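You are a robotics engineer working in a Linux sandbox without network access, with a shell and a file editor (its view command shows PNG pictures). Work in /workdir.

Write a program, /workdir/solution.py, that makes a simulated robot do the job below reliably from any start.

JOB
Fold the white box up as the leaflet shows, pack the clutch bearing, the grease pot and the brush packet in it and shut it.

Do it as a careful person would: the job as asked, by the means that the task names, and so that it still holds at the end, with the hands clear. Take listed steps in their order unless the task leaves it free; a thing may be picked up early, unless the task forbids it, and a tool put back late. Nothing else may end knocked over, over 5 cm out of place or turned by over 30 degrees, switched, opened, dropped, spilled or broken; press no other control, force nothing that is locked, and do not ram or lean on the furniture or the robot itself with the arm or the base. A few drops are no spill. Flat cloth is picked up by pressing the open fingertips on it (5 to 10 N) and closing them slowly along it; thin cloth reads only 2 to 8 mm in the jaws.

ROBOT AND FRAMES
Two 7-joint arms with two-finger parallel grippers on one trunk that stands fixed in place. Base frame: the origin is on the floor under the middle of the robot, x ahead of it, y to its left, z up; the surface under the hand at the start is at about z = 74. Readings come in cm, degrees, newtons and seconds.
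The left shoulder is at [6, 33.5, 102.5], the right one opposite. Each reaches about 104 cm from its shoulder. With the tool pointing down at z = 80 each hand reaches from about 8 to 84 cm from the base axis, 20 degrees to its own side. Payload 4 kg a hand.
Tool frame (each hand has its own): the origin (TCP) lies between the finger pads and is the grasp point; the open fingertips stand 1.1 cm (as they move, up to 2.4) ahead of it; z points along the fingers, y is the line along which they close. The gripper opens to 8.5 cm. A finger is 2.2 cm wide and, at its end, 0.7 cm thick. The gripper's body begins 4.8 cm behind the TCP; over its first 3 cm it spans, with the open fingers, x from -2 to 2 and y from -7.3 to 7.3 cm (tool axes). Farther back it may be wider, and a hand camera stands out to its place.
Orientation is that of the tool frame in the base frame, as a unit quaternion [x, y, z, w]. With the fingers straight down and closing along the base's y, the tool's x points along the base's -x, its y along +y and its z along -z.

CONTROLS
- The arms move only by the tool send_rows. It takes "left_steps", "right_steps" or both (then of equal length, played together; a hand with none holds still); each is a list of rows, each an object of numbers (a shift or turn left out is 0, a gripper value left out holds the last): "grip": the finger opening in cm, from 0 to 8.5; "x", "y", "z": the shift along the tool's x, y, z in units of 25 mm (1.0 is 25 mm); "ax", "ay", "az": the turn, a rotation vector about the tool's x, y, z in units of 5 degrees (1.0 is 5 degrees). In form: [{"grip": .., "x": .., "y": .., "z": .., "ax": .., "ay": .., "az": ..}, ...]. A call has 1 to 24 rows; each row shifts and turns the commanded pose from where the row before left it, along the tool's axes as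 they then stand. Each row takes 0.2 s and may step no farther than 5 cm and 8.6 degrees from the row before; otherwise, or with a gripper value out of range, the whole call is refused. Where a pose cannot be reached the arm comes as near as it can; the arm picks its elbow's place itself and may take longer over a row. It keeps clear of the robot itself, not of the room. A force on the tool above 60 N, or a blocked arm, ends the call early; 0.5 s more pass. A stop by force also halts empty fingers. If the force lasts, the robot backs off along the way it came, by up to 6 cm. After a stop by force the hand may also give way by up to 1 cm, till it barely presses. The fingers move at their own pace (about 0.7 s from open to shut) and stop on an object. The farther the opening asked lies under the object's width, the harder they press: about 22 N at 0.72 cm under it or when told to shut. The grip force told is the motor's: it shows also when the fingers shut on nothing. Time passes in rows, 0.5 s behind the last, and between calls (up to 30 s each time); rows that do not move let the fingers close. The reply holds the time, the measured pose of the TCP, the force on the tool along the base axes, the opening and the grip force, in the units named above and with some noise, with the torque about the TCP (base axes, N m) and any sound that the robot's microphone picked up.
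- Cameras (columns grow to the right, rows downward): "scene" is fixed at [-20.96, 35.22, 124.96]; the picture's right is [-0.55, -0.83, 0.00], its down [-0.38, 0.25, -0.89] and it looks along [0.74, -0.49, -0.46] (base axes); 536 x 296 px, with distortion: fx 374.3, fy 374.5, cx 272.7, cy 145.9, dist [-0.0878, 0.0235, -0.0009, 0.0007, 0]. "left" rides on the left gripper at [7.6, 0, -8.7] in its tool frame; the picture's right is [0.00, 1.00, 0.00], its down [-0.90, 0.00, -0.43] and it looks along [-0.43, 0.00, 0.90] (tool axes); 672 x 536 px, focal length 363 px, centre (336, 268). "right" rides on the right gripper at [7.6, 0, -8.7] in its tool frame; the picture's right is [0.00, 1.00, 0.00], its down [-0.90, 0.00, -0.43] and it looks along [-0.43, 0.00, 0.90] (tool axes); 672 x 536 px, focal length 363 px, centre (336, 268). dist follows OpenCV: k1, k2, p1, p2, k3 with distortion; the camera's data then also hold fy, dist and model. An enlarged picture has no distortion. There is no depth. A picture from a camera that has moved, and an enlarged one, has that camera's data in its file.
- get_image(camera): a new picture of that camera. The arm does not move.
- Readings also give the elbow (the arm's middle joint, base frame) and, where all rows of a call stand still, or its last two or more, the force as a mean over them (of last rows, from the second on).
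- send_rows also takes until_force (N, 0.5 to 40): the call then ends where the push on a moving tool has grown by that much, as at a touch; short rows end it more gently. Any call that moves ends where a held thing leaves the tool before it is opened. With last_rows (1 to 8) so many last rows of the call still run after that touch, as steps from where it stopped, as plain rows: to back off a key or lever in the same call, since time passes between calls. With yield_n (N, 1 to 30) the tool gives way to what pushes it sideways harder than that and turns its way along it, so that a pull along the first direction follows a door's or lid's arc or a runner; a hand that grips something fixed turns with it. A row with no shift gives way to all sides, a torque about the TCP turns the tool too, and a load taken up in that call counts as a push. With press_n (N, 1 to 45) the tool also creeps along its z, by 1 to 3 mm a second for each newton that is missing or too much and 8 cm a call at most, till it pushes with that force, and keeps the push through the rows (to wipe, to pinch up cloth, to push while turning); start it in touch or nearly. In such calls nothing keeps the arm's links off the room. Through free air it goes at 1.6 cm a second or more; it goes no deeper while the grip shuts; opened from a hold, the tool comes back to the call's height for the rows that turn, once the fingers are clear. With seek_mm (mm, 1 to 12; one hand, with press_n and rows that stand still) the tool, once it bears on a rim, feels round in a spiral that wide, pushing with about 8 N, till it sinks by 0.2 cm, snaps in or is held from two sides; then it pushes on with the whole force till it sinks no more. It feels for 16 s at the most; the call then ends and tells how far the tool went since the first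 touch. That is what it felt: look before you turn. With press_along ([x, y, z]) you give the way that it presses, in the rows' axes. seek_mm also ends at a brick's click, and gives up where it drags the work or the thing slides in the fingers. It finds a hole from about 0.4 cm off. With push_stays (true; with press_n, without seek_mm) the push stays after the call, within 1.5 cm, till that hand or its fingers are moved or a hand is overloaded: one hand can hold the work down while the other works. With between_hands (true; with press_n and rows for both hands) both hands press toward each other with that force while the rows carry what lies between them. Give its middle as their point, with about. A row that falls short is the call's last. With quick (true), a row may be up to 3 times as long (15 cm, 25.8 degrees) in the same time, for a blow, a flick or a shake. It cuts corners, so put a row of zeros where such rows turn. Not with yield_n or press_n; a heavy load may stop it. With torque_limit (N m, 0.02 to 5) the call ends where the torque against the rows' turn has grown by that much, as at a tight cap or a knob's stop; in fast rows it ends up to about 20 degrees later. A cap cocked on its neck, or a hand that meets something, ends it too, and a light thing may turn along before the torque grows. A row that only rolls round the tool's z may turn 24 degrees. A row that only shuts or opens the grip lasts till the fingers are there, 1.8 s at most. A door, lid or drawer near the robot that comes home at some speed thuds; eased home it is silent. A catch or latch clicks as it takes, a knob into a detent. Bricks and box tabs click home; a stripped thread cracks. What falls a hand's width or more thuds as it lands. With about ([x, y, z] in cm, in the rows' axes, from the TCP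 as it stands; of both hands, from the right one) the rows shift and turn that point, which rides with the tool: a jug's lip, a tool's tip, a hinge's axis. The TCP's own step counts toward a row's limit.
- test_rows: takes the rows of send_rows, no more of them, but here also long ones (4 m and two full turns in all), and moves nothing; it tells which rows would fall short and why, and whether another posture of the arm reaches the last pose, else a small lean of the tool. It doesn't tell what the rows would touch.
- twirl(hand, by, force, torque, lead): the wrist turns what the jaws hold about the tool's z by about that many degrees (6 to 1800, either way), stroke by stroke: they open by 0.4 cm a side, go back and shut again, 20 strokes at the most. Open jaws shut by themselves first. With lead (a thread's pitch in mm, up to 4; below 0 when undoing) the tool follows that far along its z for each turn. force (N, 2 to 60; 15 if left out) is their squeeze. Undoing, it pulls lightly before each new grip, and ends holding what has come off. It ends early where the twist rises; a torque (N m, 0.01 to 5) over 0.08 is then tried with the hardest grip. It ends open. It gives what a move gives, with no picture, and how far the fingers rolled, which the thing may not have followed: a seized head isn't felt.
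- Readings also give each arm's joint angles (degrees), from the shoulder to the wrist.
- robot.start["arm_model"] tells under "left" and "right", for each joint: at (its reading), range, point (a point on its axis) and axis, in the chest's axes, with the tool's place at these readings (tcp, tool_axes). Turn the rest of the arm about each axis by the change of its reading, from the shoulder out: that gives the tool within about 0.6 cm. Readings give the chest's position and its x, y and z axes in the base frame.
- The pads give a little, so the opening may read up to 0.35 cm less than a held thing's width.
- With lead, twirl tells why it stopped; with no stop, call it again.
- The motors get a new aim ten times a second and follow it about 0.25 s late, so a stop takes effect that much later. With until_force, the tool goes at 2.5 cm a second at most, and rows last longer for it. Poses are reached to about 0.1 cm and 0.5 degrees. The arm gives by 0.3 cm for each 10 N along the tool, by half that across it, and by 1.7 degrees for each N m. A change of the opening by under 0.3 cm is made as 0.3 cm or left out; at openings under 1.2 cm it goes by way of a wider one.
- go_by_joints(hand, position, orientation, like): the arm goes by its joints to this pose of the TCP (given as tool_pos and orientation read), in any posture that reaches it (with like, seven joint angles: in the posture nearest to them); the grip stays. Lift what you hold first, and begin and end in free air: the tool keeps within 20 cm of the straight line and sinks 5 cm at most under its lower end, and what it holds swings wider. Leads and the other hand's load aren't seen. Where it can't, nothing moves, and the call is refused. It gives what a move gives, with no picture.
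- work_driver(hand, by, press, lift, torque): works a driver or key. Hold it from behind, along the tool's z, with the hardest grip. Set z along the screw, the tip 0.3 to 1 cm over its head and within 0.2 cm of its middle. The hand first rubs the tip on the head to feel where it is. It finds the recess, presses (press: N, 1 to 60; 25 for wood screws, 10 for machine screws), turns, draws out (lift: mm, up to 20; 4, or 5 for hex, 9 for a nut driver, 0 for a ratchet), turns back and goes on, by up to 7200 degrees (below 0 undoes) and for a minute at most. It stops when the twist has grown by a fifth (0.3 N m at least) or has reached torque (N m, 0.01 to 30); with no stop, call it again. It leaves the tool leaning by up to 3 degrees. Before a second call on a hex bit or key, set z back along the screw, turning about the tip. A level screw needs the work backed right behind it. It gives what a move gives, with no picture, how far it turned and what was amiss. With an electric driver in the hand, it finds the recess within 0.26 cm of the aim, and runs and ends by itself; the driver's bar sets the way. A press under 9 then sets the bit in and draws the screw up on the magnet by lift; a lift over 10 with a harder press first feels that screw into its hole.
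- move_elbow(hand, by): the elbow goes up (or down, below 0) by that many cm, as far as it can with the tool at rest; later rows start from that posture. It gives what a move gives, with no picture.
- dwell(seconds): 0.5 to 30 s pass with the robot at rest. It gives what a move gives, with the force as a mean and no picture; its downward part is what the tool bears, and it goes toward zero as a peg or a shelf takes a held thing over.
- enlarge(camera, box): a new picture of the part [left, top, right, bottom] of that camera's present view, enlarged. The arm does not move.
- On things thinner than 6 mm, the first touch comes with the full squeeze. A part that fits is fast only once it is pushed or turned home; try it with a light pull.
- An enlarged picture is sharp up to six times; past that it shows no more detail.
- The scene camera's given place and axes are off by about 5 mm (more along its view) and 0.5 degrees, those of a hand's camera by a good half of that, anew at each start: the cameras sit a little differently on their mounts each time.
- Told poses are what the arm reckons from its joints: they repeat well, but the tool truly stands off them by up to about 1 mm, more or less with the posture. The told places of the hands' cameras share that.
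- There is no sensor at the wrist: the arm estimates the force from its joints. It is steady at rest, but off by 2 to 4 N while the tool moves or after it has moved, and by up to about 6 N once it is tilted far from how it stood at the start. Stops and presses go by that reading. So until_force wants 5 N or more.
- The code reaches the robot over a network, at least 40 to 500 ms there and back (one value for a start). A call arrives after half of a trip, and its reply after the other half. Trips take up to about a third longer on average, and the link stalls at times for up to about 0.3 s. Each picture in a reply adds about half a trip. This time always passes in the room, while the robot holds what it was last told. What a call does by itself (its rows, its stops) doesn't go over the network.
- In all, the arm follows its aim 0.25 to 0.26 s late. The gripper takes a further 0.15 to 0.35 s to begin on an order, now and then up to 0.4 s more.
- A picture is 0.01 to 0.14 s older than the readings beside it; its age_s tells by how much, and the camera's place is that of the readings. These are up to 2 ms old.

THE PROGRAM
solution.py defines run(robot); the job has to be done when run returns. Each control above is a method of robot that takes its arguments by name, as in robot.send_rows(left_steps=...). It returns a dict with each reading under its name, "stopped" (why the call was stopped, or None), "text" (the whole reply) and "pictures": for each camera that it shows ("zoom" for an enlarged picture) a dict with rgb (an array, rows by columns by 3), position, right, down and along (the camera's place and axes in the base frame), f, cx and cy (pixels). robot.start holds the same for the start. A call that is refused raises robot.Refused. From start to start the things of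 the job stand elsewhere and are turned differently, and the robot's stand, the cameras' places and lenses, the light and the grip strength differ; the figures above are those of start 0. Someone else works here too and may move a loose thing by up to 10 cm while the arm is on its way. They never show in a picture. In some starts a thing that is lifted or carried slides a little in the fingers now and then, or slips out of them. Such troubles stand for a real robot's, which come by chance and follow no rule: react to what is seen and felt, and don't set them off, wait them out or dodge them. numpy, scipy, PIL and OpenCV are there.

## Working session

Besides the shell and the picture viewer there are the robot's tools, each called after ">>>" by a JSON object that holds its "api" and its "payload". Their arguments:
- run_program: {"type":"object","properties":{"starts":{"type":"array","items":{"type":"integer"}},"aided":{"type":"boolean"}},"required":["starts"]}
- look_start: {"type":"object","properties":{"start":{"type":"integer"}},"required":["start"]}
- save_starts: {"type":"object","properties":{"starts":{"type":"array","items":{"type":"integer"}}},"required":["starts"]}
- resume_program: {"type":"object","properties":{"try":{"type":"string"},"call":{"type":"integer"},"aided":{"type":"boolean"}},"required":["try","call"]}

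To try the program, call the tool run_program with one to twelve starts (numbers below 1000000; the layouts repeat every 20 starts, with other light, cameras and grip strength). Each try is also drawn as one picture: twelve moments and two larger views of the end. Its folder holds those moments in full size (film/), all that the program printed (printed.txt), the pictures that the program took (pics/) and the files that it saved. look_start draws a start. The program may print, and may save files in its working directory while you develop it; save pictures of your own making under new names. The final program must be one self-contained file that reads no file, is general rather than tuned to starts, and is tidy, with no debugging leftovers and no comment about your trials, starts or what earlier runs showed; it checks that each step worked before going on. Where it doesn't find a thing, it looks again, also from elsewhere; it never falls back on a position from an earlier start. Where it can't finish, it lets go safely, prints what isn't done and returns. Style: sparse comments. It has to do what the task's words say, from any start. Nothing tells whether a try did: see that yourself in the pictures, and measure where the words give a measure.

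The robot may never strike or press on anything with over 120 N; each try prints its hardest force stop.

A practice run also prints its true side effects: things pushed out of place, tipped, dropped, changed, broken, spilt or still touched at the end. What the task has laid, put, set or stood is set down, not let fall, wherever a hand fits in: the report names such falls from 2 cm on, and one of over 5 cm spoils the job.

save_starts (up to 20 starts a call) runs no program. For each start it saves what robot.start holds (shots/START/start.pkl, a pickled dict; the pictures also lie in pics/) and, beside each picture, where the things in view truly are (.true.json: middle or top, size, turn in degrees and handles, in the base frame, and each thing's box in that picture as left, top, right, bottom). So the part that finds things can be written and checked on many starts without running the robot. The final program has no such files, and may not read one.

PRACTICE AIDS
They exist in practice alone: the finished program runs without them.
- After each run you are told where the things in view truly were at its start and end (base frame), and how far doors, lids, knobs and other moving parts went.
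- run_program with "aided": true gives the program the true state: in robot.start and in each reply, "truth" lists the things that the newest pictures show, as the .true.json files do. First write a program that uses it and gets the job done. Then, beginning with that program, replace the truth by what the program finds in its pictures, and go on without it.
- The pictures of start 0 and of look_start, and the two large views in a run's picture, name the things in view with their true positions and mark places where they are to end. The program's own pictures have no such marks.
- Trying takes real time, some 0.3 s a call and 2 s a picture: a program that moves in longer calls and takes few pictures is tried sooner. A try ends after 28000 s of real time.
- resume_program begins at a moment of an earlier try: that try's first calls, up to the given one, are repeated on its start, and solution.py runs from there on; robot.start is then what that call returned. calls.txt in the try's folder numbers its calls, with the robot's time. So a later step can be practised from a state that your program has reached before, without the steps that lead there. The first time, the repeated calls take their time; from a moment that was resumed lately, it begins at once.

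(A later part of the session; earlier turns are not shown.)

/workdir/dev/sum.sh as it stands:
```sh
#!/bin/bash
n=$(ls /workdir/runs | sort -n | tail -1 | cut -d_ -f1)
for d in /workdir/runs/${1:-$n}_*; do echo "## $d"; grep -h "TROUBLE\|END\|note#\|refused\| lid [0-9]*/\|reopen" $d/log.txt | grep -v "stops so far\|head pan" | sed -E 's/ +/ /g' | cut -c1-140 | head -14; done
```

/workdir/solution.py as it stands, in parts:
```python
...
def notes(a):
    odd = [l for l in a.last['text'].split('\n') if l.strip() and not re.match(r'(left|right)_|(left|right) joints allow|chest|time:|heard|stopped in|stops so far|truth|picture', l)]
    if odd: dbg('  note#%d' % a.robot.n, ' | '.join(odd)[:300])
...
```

>>> {"api": "run_program", "payload": {"starts": [30,33,34,35,37,38,39,28], "aided": true}}

```text
start 30: the program ran to its end; ended at 694 s after 347 calls; force stops 0; side effects: none; picture: runs/053_start30/film.png
truly, at the start (base frame, cm): white box middle [36.8, -16.1, 74.1], turned -65.0 degrees; clutch bearing middle [33.6, 8.7, 74.9], turned -105.0 degrees; white box inside top [37.0, -16.1, 74.3], turned -65.0 degrees; grease pot middle [40.6, 6.0, 74.9], turned 90.0 degrees; brush packet middle [47.3, 7.8, 74.9], turned 18.0 degrees; white box left lid wing middle [51.5, 0.5, 74.1], turned to 0.0 degrees (shut 90.0, open 0.0); white box right side middle [41.0, -25.0, 74.1], turned to 0.0 degrees (shut 90.0, open 0.0); white box left back ear middle [41.9, -3.0, 74.1], turned to 0.0 degrees (shut 90.0, open 0.0); white box right back ear middle [50.2, -20.6, 74.1], turned to 0.0 degrees (shut 90.0, open 0.0); white box back wall middle [46.1, -11.8, 74.1], turned to -0.0 degrees (shut 90.0, open 0.0); white box right front ear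 middle [31.5, -29.4, 74.1], turned to -0.0 degrees (shut 90.0, open 0.0); white box front wall middle [27.5, -20.5, 74.1], turned to -0.0 degrees (shut 90.0, open 0.0); white box left side middle [32.7, -7.3, 74.1], turned to 0.0 degrees (shut 90.0, open 0.0); white box wall top middle [25.3, -21.6, 74.1], turned to 0.0 degrees (shut 90.0, open 0.0); white box lid middle [54.9, -7.6, 74.1], turned to 0.0 degrees (shut 90.0, open 0.0); white box right lid wing middle [58.9, -15.5, 74.1], turned to 0.0 degrees (shut 90.0, open 0.0)
truly, at the end (base frame, cm): white box middle [39.4, 1.1, 74.1], turned -90.0 degrees; white box inside top [39.6, 1.1, 74.3], turned -90.0 degrees; white box left lid wing middle [39.6, 8.4, 76.7], turned to 87.2 degrees (shut 90.0, open 0.0); white box left side middle [39.4, 8.8, 76.3], turned to 89.0 degrees (shut 90.0, open 0.0); white box right lid wing middle [39.6, -6.2, 76.7], turned to 87.2 degrees (shut 90.0, open 0.0); white box right side middle [39.4, -6.6, 76.3], turned to 89.0 degrees (shut 90.0, open 0.0); white box lid middle [39.9, 1.1, 78.3], turned to 90.1 degrees (shut 90.0, open 0.0); white box back wall middle [47.5, 1.1, 76.3], turned to 90.6 degrees (shut 90.0, open 0.0); white box wall top middle [31.5, 1.1, 78.4], turned to 82.0 degrees (shut 90.0, open 0.0); white box lid flap middle [32.5, 1.1, 76.5], turned to 100.5 degrees (shut 90.0, open 0.0); white box inner wall middle [31.9, 1.1, 76.4], turned to 96.9 degrees (shut 90.0, open 0.0); white box front wall middle [31.2, 1.1, 76.3], turned to 89.4 degrees (shut 90.0, open 0.0); red t-shirt middle [59.1, 37.9, 79.3], its own corners (two of the hem, then the upper outer ends) [[68.6, 35.2, 74.2], [63.7, 37.0, 74.1], [68.9, 46.1, 75.3], [66.9, 42.7, 74.4]],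 the middle of its top edge [56.6, 37.7, 83.3], 11% lying open; box leaflet middle [58.6, -51.9, 87.3], turned -93.0 degrees
truly, parts that move: white box left lid wing turns from 90 (shut) to 0 (open) degrees: 0 at the start, 0 to 100.6 on the way, 87.2 at the end; white box right side turns from 90 (shut) to 0 (open) degrees: 0 at the start, 0 to 153.5 on the way, 89 at the end; white box left back ear turns from 90 (shut) to 0 (open) degrees: 0 at the start, -43.9 to 146.7 on the way, 90 at the end; white box right back ear turns from 90 (shut) to 0 (open) degrees: 0 at the start, -55.6 to 146.9 on the way, 90 at the end; white box back wall turns from 90 (shut) to 0 (open) degrees: -0 at the start, -0.1 to 90.6 on the way, 90.6 at the end; white box right front ear turns from 90 (shut) to 0 (open) degrees: -0 at the start, -55.6 to 145.1 on the way, 89.5 at the end; white box front wall turns from 90 (shut) to 0 (open) degrees: -0 at the start, -0 to 90.6 on the way, 89.4 at the end; white box left side turns from 90 (shut) to 0 (open) degrees: 0 at the start, 0 to 150.3 on the way, 89 at the end
Trying to stand a side up: the right side did not stay up.
Trying to stand a side up: the right side did not stay up.
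The box is folded, packed and shut.

start 33: the program ran to its end; ended at 580 s after 289 calls; force stops 0; side effects: none; picture: runs/053_start33/film.png
truly, at the start (base frame, cm): white box middle [37.1, -10.8, 74.1], turned -95.0 degrees; clutch bearing middle [34.0, 13.2, 74.9], turned -80.0 degrees; white box inside top [37.3, -10.8, 74.3], turned -95.0 degrees; grease pot middle [44.4, 8.0, 74.9], turned 117.0 degrees; brush packet middle [52.4, 15.0, 74.9], turned 19.0 degrees; red t-shirt middle [59.1, 42.9, 79.3], its own corners (two of the hem, then the upper outer ends) [[68.6, 40.2, 74.2], [63.7, 42.0, 74.1], [68.9, 51.1, 75.3], [66.9, 47.7, 74.4]], the middle of its top edge [56.6, 42.7, 83.3], 11% lying open; white box back wall middle [47.4, -11.6, 74.1], turned to -0.0 degrees (shut 90.0, open 0.0); white box right back ear middle [46.5, -21.3, 74.1], turned to 0.0 degrees (shut 90.0, open 0.0); white box right side middle [36.3, -20.5, 74.1], turned to 0.0 degrees (shut 90.0, open 0.0); white box left back ear middle [48.1, -1.9, 74.1], turned to 0.0 degrees (shut 90.0, open 0.0); white box lid middle [57.1, -12.5, 74.1], turned to 0.0 degrees (shut 90.0, open 0.0); white box right lid wing middle [56.6, -21.3, 74.1], turned to 0.0 degrees (shut 90.0, open 0.0); white box left side middle [38.0, -1.0, 74.1], turned to 0.0 degrees (shut 90.0, open 0.0); white box front wall middle [26.9, -9.9, 74.1], turned to -0.0 degrees (shut 90.0, open 0.0); white box right front ear middle [25.9, -19.6, 74.1], turned to -0.0 degrees (shut 90.0, open 0.0); white box left lid wing middle [58.1, -3.7, 74.1], turned to 0.0 degrees (shut 90.0, open 0.0)
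truly, at the end (base frame, cm): white box inside top [39.5, 1.1, 74.3], turned -89.0 degrees; white box right lid wing middle [39.7, -6.2, 76.6], turned to 87.3 degrees (shut 90.0, open 0.0); white box left lid wing middle [39.4, 8.3, 76.6], turned to 87.2 degrees (shut 90.0, open 0.0); white box right side middle [39.5, -6.6, 76.3], turned to 89.3 degrees (shut 90.0, open 0.0); white box left side middle [39.2, 8.7, 76.3], turned to 89.1 degrees (shut 90.0, open 0.0); white box lid middle [39.8, 1.1, 78.2], turned to 90.7 degrees (shut 90.0, open 0.0); white box back wall middle [47.5, 1.2, 76.3], turned to 90.6 degrees (shut 90.0, open 0.0); white box wall top middle [31.5, 0.9, 78.4], turned to 81.5 degrees (shut 90.0, open 0.0); white box lid flap middle [32.5, 0.9, 76.4], turned to 99.7 degrees (shut 90.0, open 0.0); white box inner wall middle [31.8, 0.9, 76.4], turned to 97.4 degrees (shut 90.0, open 0.0); white box front wall middle [31.1, 0.9, 76.3], turned to 89.4 degrees (shut 90.0, open 0.0); red t-shirt middle [59.1, 42.9, 79.3], its own corners (two of the hem, then the upper outer ends) [[68.6, 40.2, 74.2], [63.7, 42.0, 74.1], [68.9, 51.1, 75.3], [66.9, 47.7, 74.4]], the middle of its top edge [56.6, 42.7, 83.3], 11% lying open; box leaflet middle [58.6, -48.0, 87.3], turned -94.0 degrees
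truly, parts that move: white box back wall turns from 90 (shut) to 0 (open) degrees: -0 at the start, -0.1 to 90.6 on the way, 90.6 at the end; white box right back ear turns from 90 (shut) to 0 (open) degrees: 0 at the start, -59.3 to 148.1 on the way, 90 at the end; white box right side turns from 90 (shut) to 0 (open) degrees: 0 at the start, 0 to 154.6 on the way, 89.3 at the end; white box left back ear turns from 90 (shut) to 0 (open) degrees: 0 at the start, -61.1 to 147.7 on the way, 90 at the end; white box lid turns from 90 (shut) to 0 (open) degrees: 0 at the start, -0.8 to 90.7 on the way, 90.7 at the end; white box right lid wing turns from 90 (shut) to 0 (open) degrees: 0 at the start, 0 to 95.2 on the way, 87.3 at the end; white box left side turns from 90 (shut) to 0 (open) degrees: 0 at the start, 0 to 155.1 on the way, 89.1 at the end; white box front wall turns from 90 (shut) to 0 (open) degrees: -0 at the start, -0 to 90.6 on the way, 89.4 at the end
The box is folded, packed and shut.

start 34: the program ran to its end; ended at 570 s after 288 calls; force stops 0; side effects: none; picture: runs/053_start34/film.png
truly, at the start (base frame, cm): white box middle [46.1, 0.1, 74.1], turned -92.0 degrees; clutch bearing middle [38.1, 23.7, 74.9], turned -54.0 degrees; white box inside top [46.3, 0.1, 74.3], turned -92.0 degrees; grease pot middle [46.5, 22.3, 74.9], turned 89.0 degrees; brush packet middle [57.1, 21.8, 74.9], turned 11.0 degrees; white box right back ear middle [56.0, -10.0, 74.1], turned to 0.0 degrees (shut 90.0, open 0.0); white box right side middle [45.8, -9.7, 74.1], turned to 0.0 degrees (shut 90.0, open 0.0); white box back wall middle [56.4, -0.2, 74.1], turned to -0.0 degrees (shut 90.0, open 0.0); white box right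 lid wing middle [66.2, -9.3, 74.1], turned to 0.0 degrees (shut 90.0, open 0.0); white box lid middle [66.1, -0.5, 74.1], turned to 0.0 degrees (shut 90.0, open 0.0); white box left back ear middle [56.6, 9.5, 74.1], turned to 0.0 degrees (shut 90.0, open 0.0); red t-shirt middle [64.1, 52.9, 79.3], its own corners (two of the hem, then the upper outer ends) [[73.6, 50.2, 74.2], [68.7, 52.0, 74.1], [73.9, 61.1, 75.3], [71.9, 57.7, 74.4]], the middle of its top edge [61.6, 52.7, 83.3], 11% lying open; white box right front ear middle [35.4, -9.4, 74.1], turned to -0.0 degrees (shut 90.0, open 0.0); white box left side middle [46.4, 9.8, 74.1], turned to 0.0 degrees (shut 90.0, open 0.0); white box front wall middle [35.8, 0.4, 74.1], turned to -0.0 degrees (shut 90.0, open 0.0); white box left lid wing middle [66.6, 8.3, 74.1], turned to 0.0 degrees (shut 90.0, open 0.0)
truly, at the end (base frame, cm): white box inside top [39.9, 11.8, 74.3], turned -88.0 degrees; white box right lid wing middle [40.2, 4.5, 76.6], turned to 87.2 degrees (shut 90.0, open 0.0); white box left lid wing middle [39.8, 19.0, 76.6], turned to 87.2 degrees (shut 90.0, open 0.0); white box right side middle [40.0, 4.1, 76.3], turned to 89.2 degrees (shut 90.0, open 0.0); white box left side middle [39.6, 19.4, 76.3], turned to 89.1 degrees (shut 90.0, open 0.0); white box lid middle [40.2, 11.8, 78.2], turned to 90.5 degrees (shut 90.0, open 0.0); white box wall top middle [31.9, 11.6, 78.4], turned to 81.1 degrees (shut 90.0, open 0.0); white box back wall middle [47.9, 12.0, 76.3], turned to 90.6 degrees (shut 90.0, open 0.0); white box lid flap middle [32.9, 11.6, 76.4], turned to 98.5 degrees (shut 90.0, open 0.0); white box inner wall middle [32.3, 11.6, 76.4], turned to 97.8 degrees (shut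 90.0, open 0.0); white box front wall middle [31.6, 11.5, 76.3], turned to 89.4 degrees (shut 90.0, open 0.0); red t-shirt middle [64.1, 52.9, 79.3], its own corners (two of the hem, then the upper outer ends) [[73.6, 50.2, 74.2], [68.7, 52.0, 74.1], [73.9, 61.1, 75.3], [71.9, 57.7, 74.4]], the middle of its top edge [61.6, 52.7, 83.3], 11% lying open; box leaflet middle [67.0, -37.5, 87.3], turned -83.0 degrees
truly, parts that move: white box right back ear turns from 90 (shut) to 0 (open) degrees: 0 at the start, -45.4 to 147.9 on the way, 90 at the end; white box right side turns from 90 (shut) to 0 (open) degrees: 0 at the start, 0 to 150.6 on the way, 89.2 at the end; white box back wall turns from 90 (shut) to 0 (open) degrees: -0 at the start, -0.2 to 90.6 on the way, 90.6 at the end; white box right lid wing turns from 90 (shut) to 0 (open) degrees: 0 at the start, 0 to 94.6 on the way, 87.2 at the end; white box lid turns from 90 (shut) to 0 (open) degrees: 0 at the start, -18.3 to 90.5 on the way, 90.5 at the end; white box left back ear turns from 90 (shut) to 0 (open) degrees: 0 at the start, -59.2 to 145.3 on the way, 90 at the end; white box right front ear turns from 90 (shut) to 0 (open) degrees: -0 at the start, -45.4 to 146.4 on the way, 89.5 at the end; white box left side turns from 90 (shut) to 0 (open) degrees: 0 at the start, 0 to 154.5 on the way, 89.1 at the end
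The box is folded, packed and shut.

start 35: the program ran to its end; ended at 650 s after 302 calls; force stops 0; side effects: none; picture: runs/053_start35/film.png
truly, at the start (base frame, cm): white box middle [40.6, -13.5, 74.1], turned -71.0 degrees; clutch bearing middle [38.1, 9.3, 74.9], turned -92.0 degrees; white box inside top [40.8, -13.5, 74.3], turned -71.0 degrees; grease pot middle [45.6, 6.0, 74.9], turned 90.0 degrees; brush packet middle [52.8, 7.4, 74.9], turned -13.0 degrees; white box right side middle [43.8, -22.8, 74.1], turned to 0.0 degrees (shut 90.0, open 0.0); white box right back ear middle [53.4, -19.4, 74.1], turned to 0.0 degrees (shut 90.0, open 0.0); white box left lid wing middle [56.9, 1.4, 74.1], turned to 0.0 degrees (shut 90.0, open 0.0); white box right front ear middle [33.9, -26.2, 74.1], turned to -0.0 degrees (shut 90.0, open 0.0); white box left back ear middle [47.1, -1.0, 74.1], turned to 0.0 degrees (shut 90.0, open 0.0); white box back wall middle [50.3, -10.2, 74.1], turned to -0.0 degrees (shut 90.0, open 0.0); red t-shirt middle [64.1, 37.9, 79.3], its own corners (two of the hem, then the upper outer ends) [[73.6, 35.2, 74.2], [68.7, 37.0, 74.1], [73.9, 46.1, 75.3], [71.9, 42.7, 74.4]], the middle of its top edge [61.6, 37.7, 83.3], 11% lying open; white box right lid wing middle [62.7, -15.2, 74.1], turned to 0.0 degrees (shut 90.0, open 0.0); white box front wall middle [30.9, -16.9, 74.1], turned to -0.0 degrees (shut 90.0, open 0.0); white box wall top middle [28.6, -17.7, 74.1], turned to -0.0 degrees (shut 90.0, open 0.0); white box lid middle [59.5, -7.0, 74.1], turned to 0.0 degrees (shut 90.0, open 0.0)
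truly, at the end (base frame, cm): white box inside top [39.6, 0.4, 74.3], turned -88.0 degrees; white box right lid wing middle [39.8, -6.9, 76.6], turned to 87.4 degrees (shut 90.0, open 0.0); white box left lid wing middle [39.4, 7.7, 76.6], turned to 87.3 degrees (shut 90.0, open 0.0); white box right side middle [39.6, -7.3, 76.3], turned to 89.7 degrees (shut 90.0, open 0.0); white box left side middle [39.2, 8.1, 76.3], turned to 89.2 degrees (shut 90.0, open 0.0); white box lid middle [39.9, 0.4, 78.2], turned to 90.7 degrees (shut 90.0, open 0.0); white box wall top middle [31.6, 0.2, 78.4], turned to 81.4 degrees (shut 90.0, open 0.0); white box back wall middle [47.5, 0.6, 76.3], turned to 90.6 degrees (shut 90.0, open 0.0); white box lid flap middle [32.6, 0.2, 76.4], turned to 99.6 degrees (shut 90.0, open 0.0); white box inner wall middle [31.9, 0.2, 76.4], turned to 97.5 degrees (shut 90.0, open 0.0); white box front wall middle [31.2, 0.2, 76.3], turned to 89.4 degrees (shut 90.0, open 0.0); red t-shirt middle [64.1, 37.9, 79.3], its own corners (two of the hem, then the upper outer ends) [[73.6, 35.2, 74.2], [68.7, 37.0, 74.1], [73.9, 46.1, 75.3], [71.9, 42.7, 74.4]], the middle of its top edge [61.6, 37.7, 83.3], 11% lying open; box leaflet middle [62.9, -52.1, 87.3], turned -91.0 degrees
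truly, parts that move: white box right side turns from 90 (shut) to 0 (open) degrees: 0 at the start, 0 to 150.4 on the way, 89.7 at the end; white box right back ear turns from 90 (shut) to 0 (open) degrees: 0 at the start, -44.6 to 148.6 on the way, 90 at the end; white box left lid wing turns from 90 (shut) to 0 (open) degrees: 0 at the start, 0 to 97.5 on the way, 87.3 at the end; white box right front ear turns from 90 (shut) to 0 (open) degrees: -0 at the start, -44.6 to 150.5 on the way, 89.5 at the end; white box left back ear turns from 90 (shut) to 0 (open) degrees: 0 at the start, -54.6 to 146.4 on the way, 90 at the end; white box back wall turns from 90 (shut) to 0 (open) degrees: -0 at the start, -0.2 to 90.6 on the way, 90.6 at the end; white box right lid wing turns from 90 (shut) to 0 (open) degrees: 0 at the start, 0 to 102.3 on the way, 87.4 at the end; white box front wall turns from 90 (shut) to 0 (open) degrees: -0 at the start, -0 to 90.6 on the way, 89.4 at the end
Trying to make room: the brush packet is not in the fingers.
The box is folded, packed and shut.

start 37: the program ran to its end; ended at 586 s after 300 calls; force stops 0; side effects: none; picture: runs/053_start37/film.png
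truly, at the start (base frame, cm): white box middle [41.7, -8.6, 74.1], turned -84.0 degrees; clutch bearing middle [33.5, 13.0, 74.9], turned -124.0 degrees; white box inside top [41.9, -8.6, 74.3], turned -84.0 degrees; grease pot middle [40.7, 7.5, 74.9], turned 93.0 degrees; brush packet middle [48.6, 11.3, 74.9], turned -16.0 degrees; white box right side middle [42.7, -18.3, 74.1], turned to 0.0 degrees (shut 90.0, open 0.0); white box back wall middle [51.9, -7.6, 74.1], turned to -0.0 degrees (shut 90.0, open 0.0); white box right back ear middle [52.8, -17.3, 74.1], turned to 0.0 degrees (shut 90.0, open 0.0); white box front wall middle [31.5, -9.7, 74.1], turned to -0.0 degrees (shut 90.0, open 0.0); white box right front ear middle [32.3, -19.4, 74.1], turned to -0.0 degrees (shut 90.0, open 0.0); red t-shirt middle [59.1, 42.9, 79.3], its own corners (two of the hem, then the upper outer ends) [[68.5, 40.2, 74.2], [63.7, 42.1, 74.1], [68.9, 51.1, 75.3], [66.9, 47.7, 74.4]], the middle of its top edge [56.6, 42.7, 83.3], 11% lying open; white box left side middle [40.7, 1.1, 74.1], turned to 0.0 degrees (shut 90.0, open 0.0); white box wall top middle [29.0, -9.9, 74.1], turned to 0.0 degrees (shut 90.0, open 0.0); white box left back ear middle [50.9, 2.1, 74.1], turned to 0.0 degrees (shut 90.0, open 0.0); white box inner wall middle [26.6, -10.1, 74.1], turned to 0.0 degrees (shut 90.0, open 0.0); white box lid middle [61.6, -6.6, 74.1], turned to 0.0 degrees (shut 90.0, open 0.0)
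truly, at the end (base frame, cm): white box middle [39.3, 0.1, 74.1], turned -91.0 degrees; white box inside top [39.4, 0.1, 74.3], turned -91.0 degrees; white box right lid wing middle [39.4, -7.1, 76.6], turned to 87.4 degrees (shut 90.0, open 0.0); white box right side middle [39.2, -7.5, 76.3], turned to 89.7 degrees (shut 90.0, open 0.0); white box left lid wing middle [39.6, 7.4, 76.6], turned to 87.2 degrees (shut 90.0, open 0.0); white box left side middle [39.4, 7.8, 76.3], turned to 89.1 degrees (shut 90.0, open 0.0); white box lid middle [39.7, 0.1, 78.2], turned to 90.5 degrees (shut 90.0, open 0.0); white box back wall middle [47.4, 0.0, 76.3], turned to 90.5 degrees (shut 90.0, open 0.0); white box wall top middle [31.4, 0.2, 78.4], turned to 81.2 degrees (shut 90.0, open 0.0); white box lid flap middle [32.4, 0.2, 76.4], turned to 98.5 degrees (shut 90.0, open 0.0); white box inner wall middle [31.8, 0.2, 76.4], turned to 97.7 degrees (shut 90.0, open 0.0); white box front wall middle [31.1, 0.3, 76.3], turned to 89.4 degrees (shut 90.0, open 0.0); red t-shirt middle [59.1, 42.9, 79.3], its own corners (two of the hem, then the upper outer ends) [[68.5, 40.2, 74.2], [63.7, 42.1, 74.1], [68.9, 51.1, 75.3], [66.9, 47.7, 74.4]], the middle of its top edge [56.6, 42.7, 83.3], 11% lying open; box leaflet middle [63.7, -48.1, 87.3], turned -91.0 degrees
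truly, parts that move: white box right side turns from 90 (shut) to 0 (open) degrees: 0 at the start, 0 to 152.6 on the way, 89.7 at the end; white box back wall turns from 90 (shut) to 0 (open) degrees: -0 at the start, -0.2 to 90.7 on the way, 90.5 at the end; white box right back ear turns from 90 (shut) to 0 (open) degrees: 0 at the start, -52.5 to 146.5 on the way, 90 at the end; white box front wall turns from 90 (shut) to 0 (open) degrees: -0 at the start, -0 to 90.6 on the way, 89.4 at the end; white box right front ear turns from 90 (shut) to 0 (open) degrees: -0 at the start, -52.5 to 145.2 on the way, 89.5 at the end; white box left side turns from 90 (shut) to 0 (open) degrees: 0 at the start, 0 to 153.4 on the way, 89.1 at the end; white box wall top turns from 90 (shut) to 0 (open) degrees: 0 at the start, 0 to 98.3 on the way, 81.2 at the end; white box left back ear turns from 90 (shut) to 0 (open) degrees: 0 at the start, -55.3 to 146.9 on the way, 90 at the end
Trying to make room: stopped in row 2 (left hand): the held thing left the tool.
The box is folded, packed and shut.

start 38: the program ran to its end; ended at 710 s after 353 calls; force stops 1, the hardest at 60 N; side effects: none; picture: runs/053_start38/film.png
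truly, at the start (base frame, cm): white box middle [40.5, -6.1, 74.1], turned -99.0 degrees; clutch bearing middle [33.6, 16.2, 74.9], turned -96.0 degrees; white box inside top [40.6, -6.2, 74.3], turned -99.0 degrees; grease pot middle [40.8, 14.9, 74.9], turned 99.0 degrees; brush packet middle [50.0, 16.6, 74.9], turned 8.0 degrees; white box back wall middle [50.6, -7.7, 74.1], turned to -0.0 degrees (shut 90.0, open 0.0); white box lid middle [60.2, -9.2, 74.1], turned to 0.0 degrees (shut 90.0, open 0.0); red t-shirt middle [59.1, 47.9, 79.3], its own corners (two of the hem, then the upper outer ends) [[68.6, 45.2, 74.2], [63.7, 47.0, 74.1], [68.9, 56.1, 75.3], [66.9, 52.7, 74.4]], the middle of its top edge [56.6, 47.7, 83.3], 11% lying open; white box right back ear middle [49.0, -17.3, 74.1], turned to 0.0 degrees (shut 90.0, open 0.0); white box right lid wing middle [59.2, -18.0, 74.1], turned to 0.0 degrees (shut 90.0, open 0.0); white box left back ear middle [52.0, 1.9, 74.1], turned to 0.0 degrees (shut 90.0, open 0.0); white box left lid wing middle [61.9, -0.6, 74.1], turned to 0.0 degrees (shut 90.0, open 0.0); white box lid flap middle [69.4, -10.7, 74.1], turned to 0.0 degrees (shut 90.0, open 0.0); white box right side middle [38.9, -15.8, 74.1], turned to 0.0 degrees (shut 90.0, open 0.0); white box left side middle [42.0, 3.5, 74.1], turned to 0.0 degrees (shut 90.0, open 0.0); white box front wall middle [30.3, -4.6, 74.1], turned to -0.0 degrees (shut 90.0, open 0.0)
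truly, at the end (base frame, cm): white box right lid wing middle [39.5, -2.0, 76.6], turned to 87.3 degrees (shut 90.0, open 0.0); white box right side middle [39.3, -2.4, 76.3], turned to 89.5 degrees (shut 90.0, open 0.0); white box left lid wing middle [39.5, 12.5, 76.6], turned to 87.2 degrees (shut 90.0, open 0.0); white box left side middle [39.3, 12.9, 76.3], turned to 89.1 degrees (shut 90.0, open 0.0); white box lid middle [39.7, 5.2, 78.2], turned to 90.6 degrees (shut 90.0, open 0.0); white box back wall middle [47.4, 5.2, 76.3], turned to 90.6 degrees (shut 90.0, open 0.0); white box wall top middle [31.4, 5.2, 78.4], turned to 82.1 degrees (shut 90.0, open 0.0); white box lid flap middle [32.4, 5.2, 76.4], turned to 98.0 degrees (shut 90.0, open 0.0); white box inner wall middle [31.8, 5.2, 76.4], turned to 96.8 degrees (shut 90.0, open 0.0); white box front wall middle [31.1, 5.2, 76.3], turned to 89.3 degrees (shut 90.0, open 0.0); red t-shirt middle [59.1, 47.9, 79.3], its own corners (two of the hem, then the upper outer ends) [[68.6, 45.2, 74.2], [63.7, 47.0, 74.1], [68.9, 56.1, 75.3], [66.9, 52.7, 74.4]], the middle of its top edge [56.6, 47.7, 83.3], 11% lying open; box leaflet middle [62.6, -42.4, 87.3], turned -82.0 degrees
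truly, parts that move: white box back wall turns from 90 (shut) to 0 (open) degrees: -0 at the start, -0.2 to 90.6 on the way, 90.6 at the end; white box lid turns from 90 (shut) to 0 (open) degrees: 0 at the start, -4.8 to 90.6 on the way, 90.6 at the end; white box right back ear turns from 90 (shut) to 0 (open) degrees: 0 at the start, -60.4 to 148.1 on the way, 90 at the end; white box right lid wing turns from 90 (shut) to 0 (open) degrees: 0 at the start, 0 to 102.4 on the way, 87.3 at the end; white box left back ear turns from 90 (shut) to 0 (open) degrees: 0 at the start, -31.5 to 144.4 on the way, 90 at the end; white box left lid wing turns from 90 (shut) to 0 (open) degrees: 0 at the start, 0 to 91.7 on the way, 87.2 at the end; white box lid flap turns from 90 (shut) to 0 (open) degrees: 0 at the start, 0 to 167 on the way, 98 at the end; white box right side turns from 90 (shut) to 0 (open) degrees: 0 at the start, 0 to 154.9 on the way, 89.5 at the end
Trying to stand a side up: stopped in row 3 (right hand): the force on the tool passed its limit at 60 N (the readings are from after the stop).
Trying to turn the ears in: stopped in row 21 (left hand): the arm was blocked.
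Trying to fold a wing: the right wing did not stay up.
The box is folded, packed and shut.

start 39: the program ran to its end; ended at 588 s after 287 calls; force stops 0; side effects: none; picture: runs/053_start39/film.png
truly, at the start (base frame, cm): white box middle [46.3, -14.6, 74.1], turned -76.0 degrees; clutch bearing middle [38.7, 7.0, 74.9], turned -75.0 degrees; white box inside top [46.4, -14.5, 74.3], turned -76.0 degrees; grease pot middle [46.7, 2.6, 74.9], turned 90.0 degrees; brush packet middle [53.7, 5.7, 74.9], turned 4.0 degrees; white box left back ear middle [53.8, -2.6, 74.1], turned to 0.0 degrees (shut 90.0, open 0.0); white box left lid wing middle [63.8, -1.1, 74.1], turned to 0.0 degrees (shut 90.0, open 0.0); white box right side middle [48.6, -24.0, 74.1], turned to 0.0 degrees (shut 90.0, open 0.0); white box left side middle [43.9, -5.1, 74.1], turned to 0.0 degrees (shut 90.0, open 0.0); red t-shirt middle [64.1, 38.0, 79.3], its own corners (two of the hem, then the upper outer ends) [[73.5, 35.2, 74.2], [68.7, 37.1, 74.1], [73.9, 46.1, 75.3], [71.9, 42.7, 74.4]], the middle of its top edge [61.6, 37.7, 83.3], 11% lying open; white box right front ear middle [38.5, -26.6, 74.1], turned to -0.0 degrees (shut 90.0, open 0.0); white box right back ear middle [58.5, -21.5, 74.1], turned to 0.0 degrees (shut 90.0, open 0.0); white box front wall middle [36.3, -17.1, 74.1], turned to -0.0 degrees (shut 90.0, open 0.0); white box back wall middle [56.2, -12.1, 74.1], turned to -0.0 degrees (shut 90.0, open 0.0); white box wall top middle [33.9, -17.6, 74.1], turned to 0.0 degrees (shut 90.0, open 0.0); white box inner wall middle [31.6, -18.2, 74.1], turned to 0.0 degrees (shut 90.0, open 0.0)
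truly, at the end (base frame, cm): white box inside top [39.6, 0.1, 74.3], turned -89.0 degrees; white box right lid wing middle [39.7, -7.1, 76.6], turned to 87.3 degrees (shut 90.0, open 0.0); white box right side middle [39.5, -7.5, 76.3], turned to 89.6 degrees (shut 90.0, open 0.0); white box left lid wing middle [39.5, 7.4, 76.6], turned to 87.3 degrees (shut 90.0, open 0.0); white box left side middle [39.3, 7.8, 76.3], turned to 89.2 degrees (shut 90.0, open 0.0); white box lid middle [39.9, 0.1, 78.2], turned to 90.7 degrees (shut 90.0, open 0.0); white box wall top middle [31.6, 0.0, 78.4], turned to 82.2 degrees (shut 90.0, open 0.0); white box back wall middle [47.5, 0.3, 76.3], turned to 90.6 degrees (shut 90.0, open 0.0); white box lid flap middle [32.6, 0.0, 76.4], turned to 99.9 degrees (shut 90.0, open 0.0); white box inner wall middle [31.9, 0.0, 76.4], turned to 96.7 degrees (shut 90.0, open 0.0); white box front wall middle [31.2, 0.0, 76.3], turned to 89.4 degrees (shut 90.0, open 0.0); red t-shirt middle [64.1, 38.0, 79.3], its own corners (two of the hem, then the upper outer ends) [[73.5, 35.2, 74.2], [68.7, 37.1, 74.1], [73.9, 46.1, 75.3], [71.9, 42.7, 74.4]], the middle of its top edge [61.6, 37.7, 83.3], 11% lying open
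truly, parts that move: white box left back ear turns from 90 (shut) to 0 (open) degrees: 0 at the start, -51.6 to 146.7 on the way, 90 at the end; white box left lid wing turns from 90 (shut) to 0 (open) degrees: 0 at the start, 0 to 104.3 on the way, 87.3 at the end; white box right side turns from 90 (shut) to 0 (open) degrees: 0 at the start, 0 to 154.7 on the way, 89.6 at the end; white box left side turns from 90 (shut) to 0 (open) degrees: 0 at the start, 0 to 152.3 on the way, 89.2 at the end; white box right front ear turns from 90 (shut) to 0 (open) degrees: -0 at the start, -59.6 to 146.3 on the way, 89.5 at the end; white box right back ear turns from 90 (shut) to 0 (open) degrees: 0 at the start, -59.6 to 149.2 on the way, 90 at the end; white box front wall turns from 90 (shut) to 0 (open) degrees: -0 at the start, -0 to 90.6 on the way, 89.4 at the end; white box back wall turns from 90 (shut) to 0 (open) degrees: -0 at the start, -0.2 to 90.6 on the way, 90.6 at the end
The box is folded, packed and shut.

start 28: the program ran to its end; ended at 627 s after 296 calls; force stops 0; side effects: none; picture: runs/053_start28/film.png
truly, at the start (base frame, cm): white box middle [42.1, -10.0, 74.1], turned -59.0 degrees; clutch bearing middle [33.3, 11.1, 74.9], turned -103.0 degrees; white box inside top [42.3, -9.9, 74.3], turned -59.0 degrees; grease pot middle [41.3, 14.5, 74.9], turned 82.0 degrees; brush packet middle [48.2, 13.5, 74.9], turned 6.0 degrees; white box right side middle [47.1, -18.4, 74.1], turned to 0.0 degrees (shut 90.0, open 0.0); white box right back ear middle [55.9, -13.1, 74.1], turned to 0.0 degrees (shut 90.0, open 0.0); white box right front ear middle [38.1, -23.7, 74.1], turned to -0.0 degrees (shut 90.0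, open 0.0); white box left lid wing middle [55.1, 8.0, 74.1], turned to 0.0 degrees (shut 90.0, open 0.0); white box left back ear middle [45.9, 3.6, 74.1], turned to 0.0 degrees (shut 90.0, open 0.0); white box back wall middle [51.0, -4.7, 74.1], turned to -0.0 degrees (shut 90.0, open 0.0); white box front wall middle [33.3, -15.2, 74.1], turned to -0.0 degrees (shut 90.0, open 0.0); white box wall top middle [31.2, -16.5, 74.1], turned to 0.0 degrees (shut 90.0, open 0.0); white box right lid wing middle [64.1, -7.1, 74.1], turned to 0.0 degrees (shut 90.0, open 0.0); white box lid middle [59.3, 0.3, 74.1], turned to 0.0 degrees (shut 90.0, open 0.0); red t-shirt middle [59.1, 42.9, 79.3], its own corners (two of the hem, then the upper outer ends) [[68.6, 40.2, 74.2], [63.7, 42.0, 74.1], [68.9, 51.1, 75.3], [66.9, 47.7, 74.4]], the middle of its top edge [56.6, 42.7, 83.3], 11% lying open
truly, at the end (base frame, cm): white box inside top [39.7, 1.7, 74.3], turned -89.0 degrees; white box right lid wing middle [39.9, -5.5, 76.6], turned to 87.3 degrees (shut 90.0, open 0.0); white box right side middle [39.8, -5.9, 76.3], turned to 89.5 degrees (shut 90.0, open 0.0); white box left lid wing middle [39.6, 9.0, 76.6], turned to 87.2 degrees (shut 90.0, open 0.0); white box left side middle [39.4, 9.4, 76.3], turned to 89.1 degrees (shut 90.0, open 0.0); white box lid middle [40.0, 1.7, 78.2], turned to 90.3 degrees (shut 90.0, open 0.0); white box wall top middle [31.7, 1.5, 78.4], turned to 82.2 degrees (shut 90.0, open 0.0); white box back wall middle [47.7, 1.9, 76.3], turned to 90.6 degrees (shut 90.0, open 0.0); white box lid flap middle [32.7, 1.6, 76.5], turned to 99.6 degrees (shut 90.0, open 0.0); white box inner wall middle [32.1, 1.5, 76.4], turned to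 96.7 degrees (shut 90.0, open 0.0); white box front wall middle [31.4, 1.5, 76.3], turned to 89.3 degrees (shut 90.0, open 0.0); red t-shirt middle [59.1, 42.9, 79.3], its own corners (two of the hem, then the upper outer ends) [[68.6, 40.2, 74.2], [63.7, 42.0, 74.1], [68.9, 51.1, 75.3], [66.9, 47.7, 74.4]], the middle of its top edge [56.6, 42.7, 83.3], 11% lying open; box leaflet middle [63.6, -46.8, 87.3], turned -85.0 degrees
truly, parts that move: white box right side turns from 90 (shut) to 0 (open) degrees: 0 at the start, 0 to 147.7 on the way, 89.5 at the end; white box right back ear turns from 90 (shut) to 0 (open) degrees: 0 at the start, -33.1 to 147.4 on the way, 90 at the end; white box right front ear turns from 90 (shut) to 0 (open) degrees: -0 at the start, -33.2 to 149.2 on the way, 89.5 at the end; white box left lid wing turns from 90 (shut) to 0 (open) degrees: 0 at the start, 0 to 93.2 on the way, 87.2 at the end; white box left back ear turns from 90 (shut) to 0 (open) degrees: 0 at the start, -59 to 146.3 on the way, 90 at the end; white box back wall turns from 90 (shut) to 0 (open) degrees: -0 at the start, -0.5 to 90.6 on the way, 90.6 at the end; white box front wall turns from 90 (shut) to 0 (open) degrees: -0 at the start, -0 to 90.6 on the way, 89.3 at the end; white box wall top turns from 90 (shut) to 0 (open) degrees: 0 at the start, 0 to 98.4 on the way, 82.2 at the end
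The box is folded, packed and shut.
```

```bash
cd /workdir; sh dev/sum.sh
```

```text
## /workdir/runs/053_start28
626 see#296 [-0.01 -0.11 0.64] sh 0.60 lid 93/90 LLW 88/87 RLW 88/87 
626 END BW=91 LBE=90 LFE=90 LLW=87 LS=89 lid=90 RBE=90 RFE=90 RLW=87 RS=90 WT=82 box[0.0 0.1]-1
## /workdir/runs/053_start30
188 TROUBLE the right side did not stay up L[0.1 -2.2 0.3] F[-6 -4 44] R[5.1 6.1 13.9] F[0 0 1] LBE=-21 LFE=-21 LS=89 box[-0.0 0.1]1
242 TROUBLE the right side did not stay up L[0.2 -2.2 0.3] F[-5 -4 44] R[4.9 6.1 14.0] F[0 2 0] LBE=-21 LFE=-21 LS=89 box[-0.0 0.2]-0
694 see#347 [ 0.14 -0.06 -0.26] sh 0.63 lid 92/90 LLW 88/87 RLW 88/87 
694 END BW=91 LBE=90 LFE=90 LLW=87 LS=89 lid=90 RBE=90 RFE=90 RLW=87 RS=89 WT=82 box[-0.1 0.1]0
## /workdir/runs/053_start33
284 reopen 2.60 2.73 L[-6.9 0.1 1.6] F[-5 -0 5] FW=91 IW=74 LFE=90 LS=90 RFE=90 RS=90 WT=75 box[0.0 -0.1]0
579 see#289 [ 0.07 -0.39 0.14] sh 0.44 lid 93/91 LLW 88/87 RLW 88/87 
579 see#289 far [ 0.07 -0.18 0.22] sh 0.40 lid 93/91 LLW 88/87 RLW 88/87 
579 see#289 far [ 0.07 -0.18 0.22] sh 0.40 lid 93/91 LLW 88/87 RLW 88/87 
579 END BW=91 LBE=90 LFE=90 LLW=87 LS=89 lid=91 RBE=90 RFE=90 RLW=87 RS=89 WT=82 box[-0.1 0.4]-0
## /workdir/runs/053_start34
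 note#3 head pan, tilt: [32.4, 54.2]
 note#8 head pan, tilt: [32.4, 54.2]
 note#9 head pan, tilt: [32.4, 54.2]
 note#11 head pan, tilt: [32.4, 54.2]
 note#12 head pan, tilt: [32.4, 54.2]
 note#13 head pan, tilt: [32.4, 54.2]
 note#14 head pan, tilt: [32.4, 54.2]
 note#15 head pan, tilt: [32.4, 54.2]
 note#16 head pan, tilt: [32.4, 54.2]
 note#17 head pan, tilt: [32.4, 54.2]
 note#18 head pan, tilt: [32.4, 54.2]
 note#19 head pan, tilt: [32.4, 54.2]
 note#21 head pan, tilt: [32.4, 54.2]
 note#22 head pan, tilt: [32.4, 54.2]
## /workdir/runs/053_start35
51 TROUBLE the brush packet is not in the fingers L[52.6 7.3 0.5] F[-2 1 1] R[32.2 -21.5 29.9] F[0 0 -0] box[40.6 -13.5]19
649 see#302 [ 0.08 -0.23 -0.27] sh 0.53 lid 97/91 LLW 87/87 RLW 88/87 
649 see#302 far [ 0.09 -0.24 -0.3 ] sh 0.59 lid 97/91 LLW 87/87 RLW 88/87 
649 END BW=91 LBE=90 LFE=90 LLW=87 LS=89 lid=91 RBE=90 RFE=90 RLW=87 RS=90 WT=81 box[-0.1 0.2]0
## /workdir/runs/053_start37
64 TROUBLE stopped in row 2 (left hand): the held thing left the tool L[40.7 7.9 2.7] F[-0 0 -2] R[32.1 -21.8 30.1] F[-1 -0 -0] box[41.7 -8.
586 see#300 [ 0.08 -0.1 0.29] sh 0.54 lid 92/90 LLW 88/87 RLW 88/87 
586 see#300 far [ 0.08 -0.12 0.28] sh 0.56 lid 92/90 LLW 88/87 RLW 88/87 
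586 END BW=90 LBE=90 LFE=90 LLW=87 LS=89 lid=90 RBE=90 RFE=90 RLW=87 RS=90 WT=81 box[-0.1 0.1]-0
## /workdir/runs/053_start38
166 TROUBLE stopped in row 3 (right hand): the force on the tool passed its limit at 60 N (the readings are from after the stop) L[0.1 12.0 
228 TROUBLE stopped in row 21 (left hand): the arm was blocked L[-9.3 6.5 2.1] F[-0 2 2] R[1.6 -2.8 0.3] F[11 -15 43] LBE=-15 LFE=27 LS=95 R
418 TROUBLE the right wing did not stay up L[19.9 -2.1 0.2] F[-9 -7 45] R[21.0 6.2 13.9] F[-2 1 2] IW=98 LBE=81 LS=90 RBE=82 RLW=5 RS=90 WT=
710 see#353 [ 0.05 -0.04 -0.18] sh 0.46 lid 93/91 LLW 88/87 RLW 88/87 
710 see#353 far [ 0.05 -0.22 -0.19] sh 0.47 lid 92/91 LLW 88/87 RLW 88/87 
710 see#353 far [ 0.08 3.4 -0.56] sh 0.40 lid 92/91 LLW 88/87 RLW 0/87 
710 END BW=91 FW=89 IW=97 LLW=87 LS=89 lid=91 LF=98 RLW=87 RS=90 WT=82 box[-0.1 0.2]0
## /workdir/runs/053_start39
588 see#287 [ 0.07 -0.06 0.33] sh 0.56 lid 97/91 LLW 87/87 RLW 88/87 
588 END BW=91 LBE=90 LFE=90 LLW=87 LS=89 lid=91 RBE=90 RFE=90 RLW=87 RS=90 WT=82 box[-0.1 0.1]-0
```

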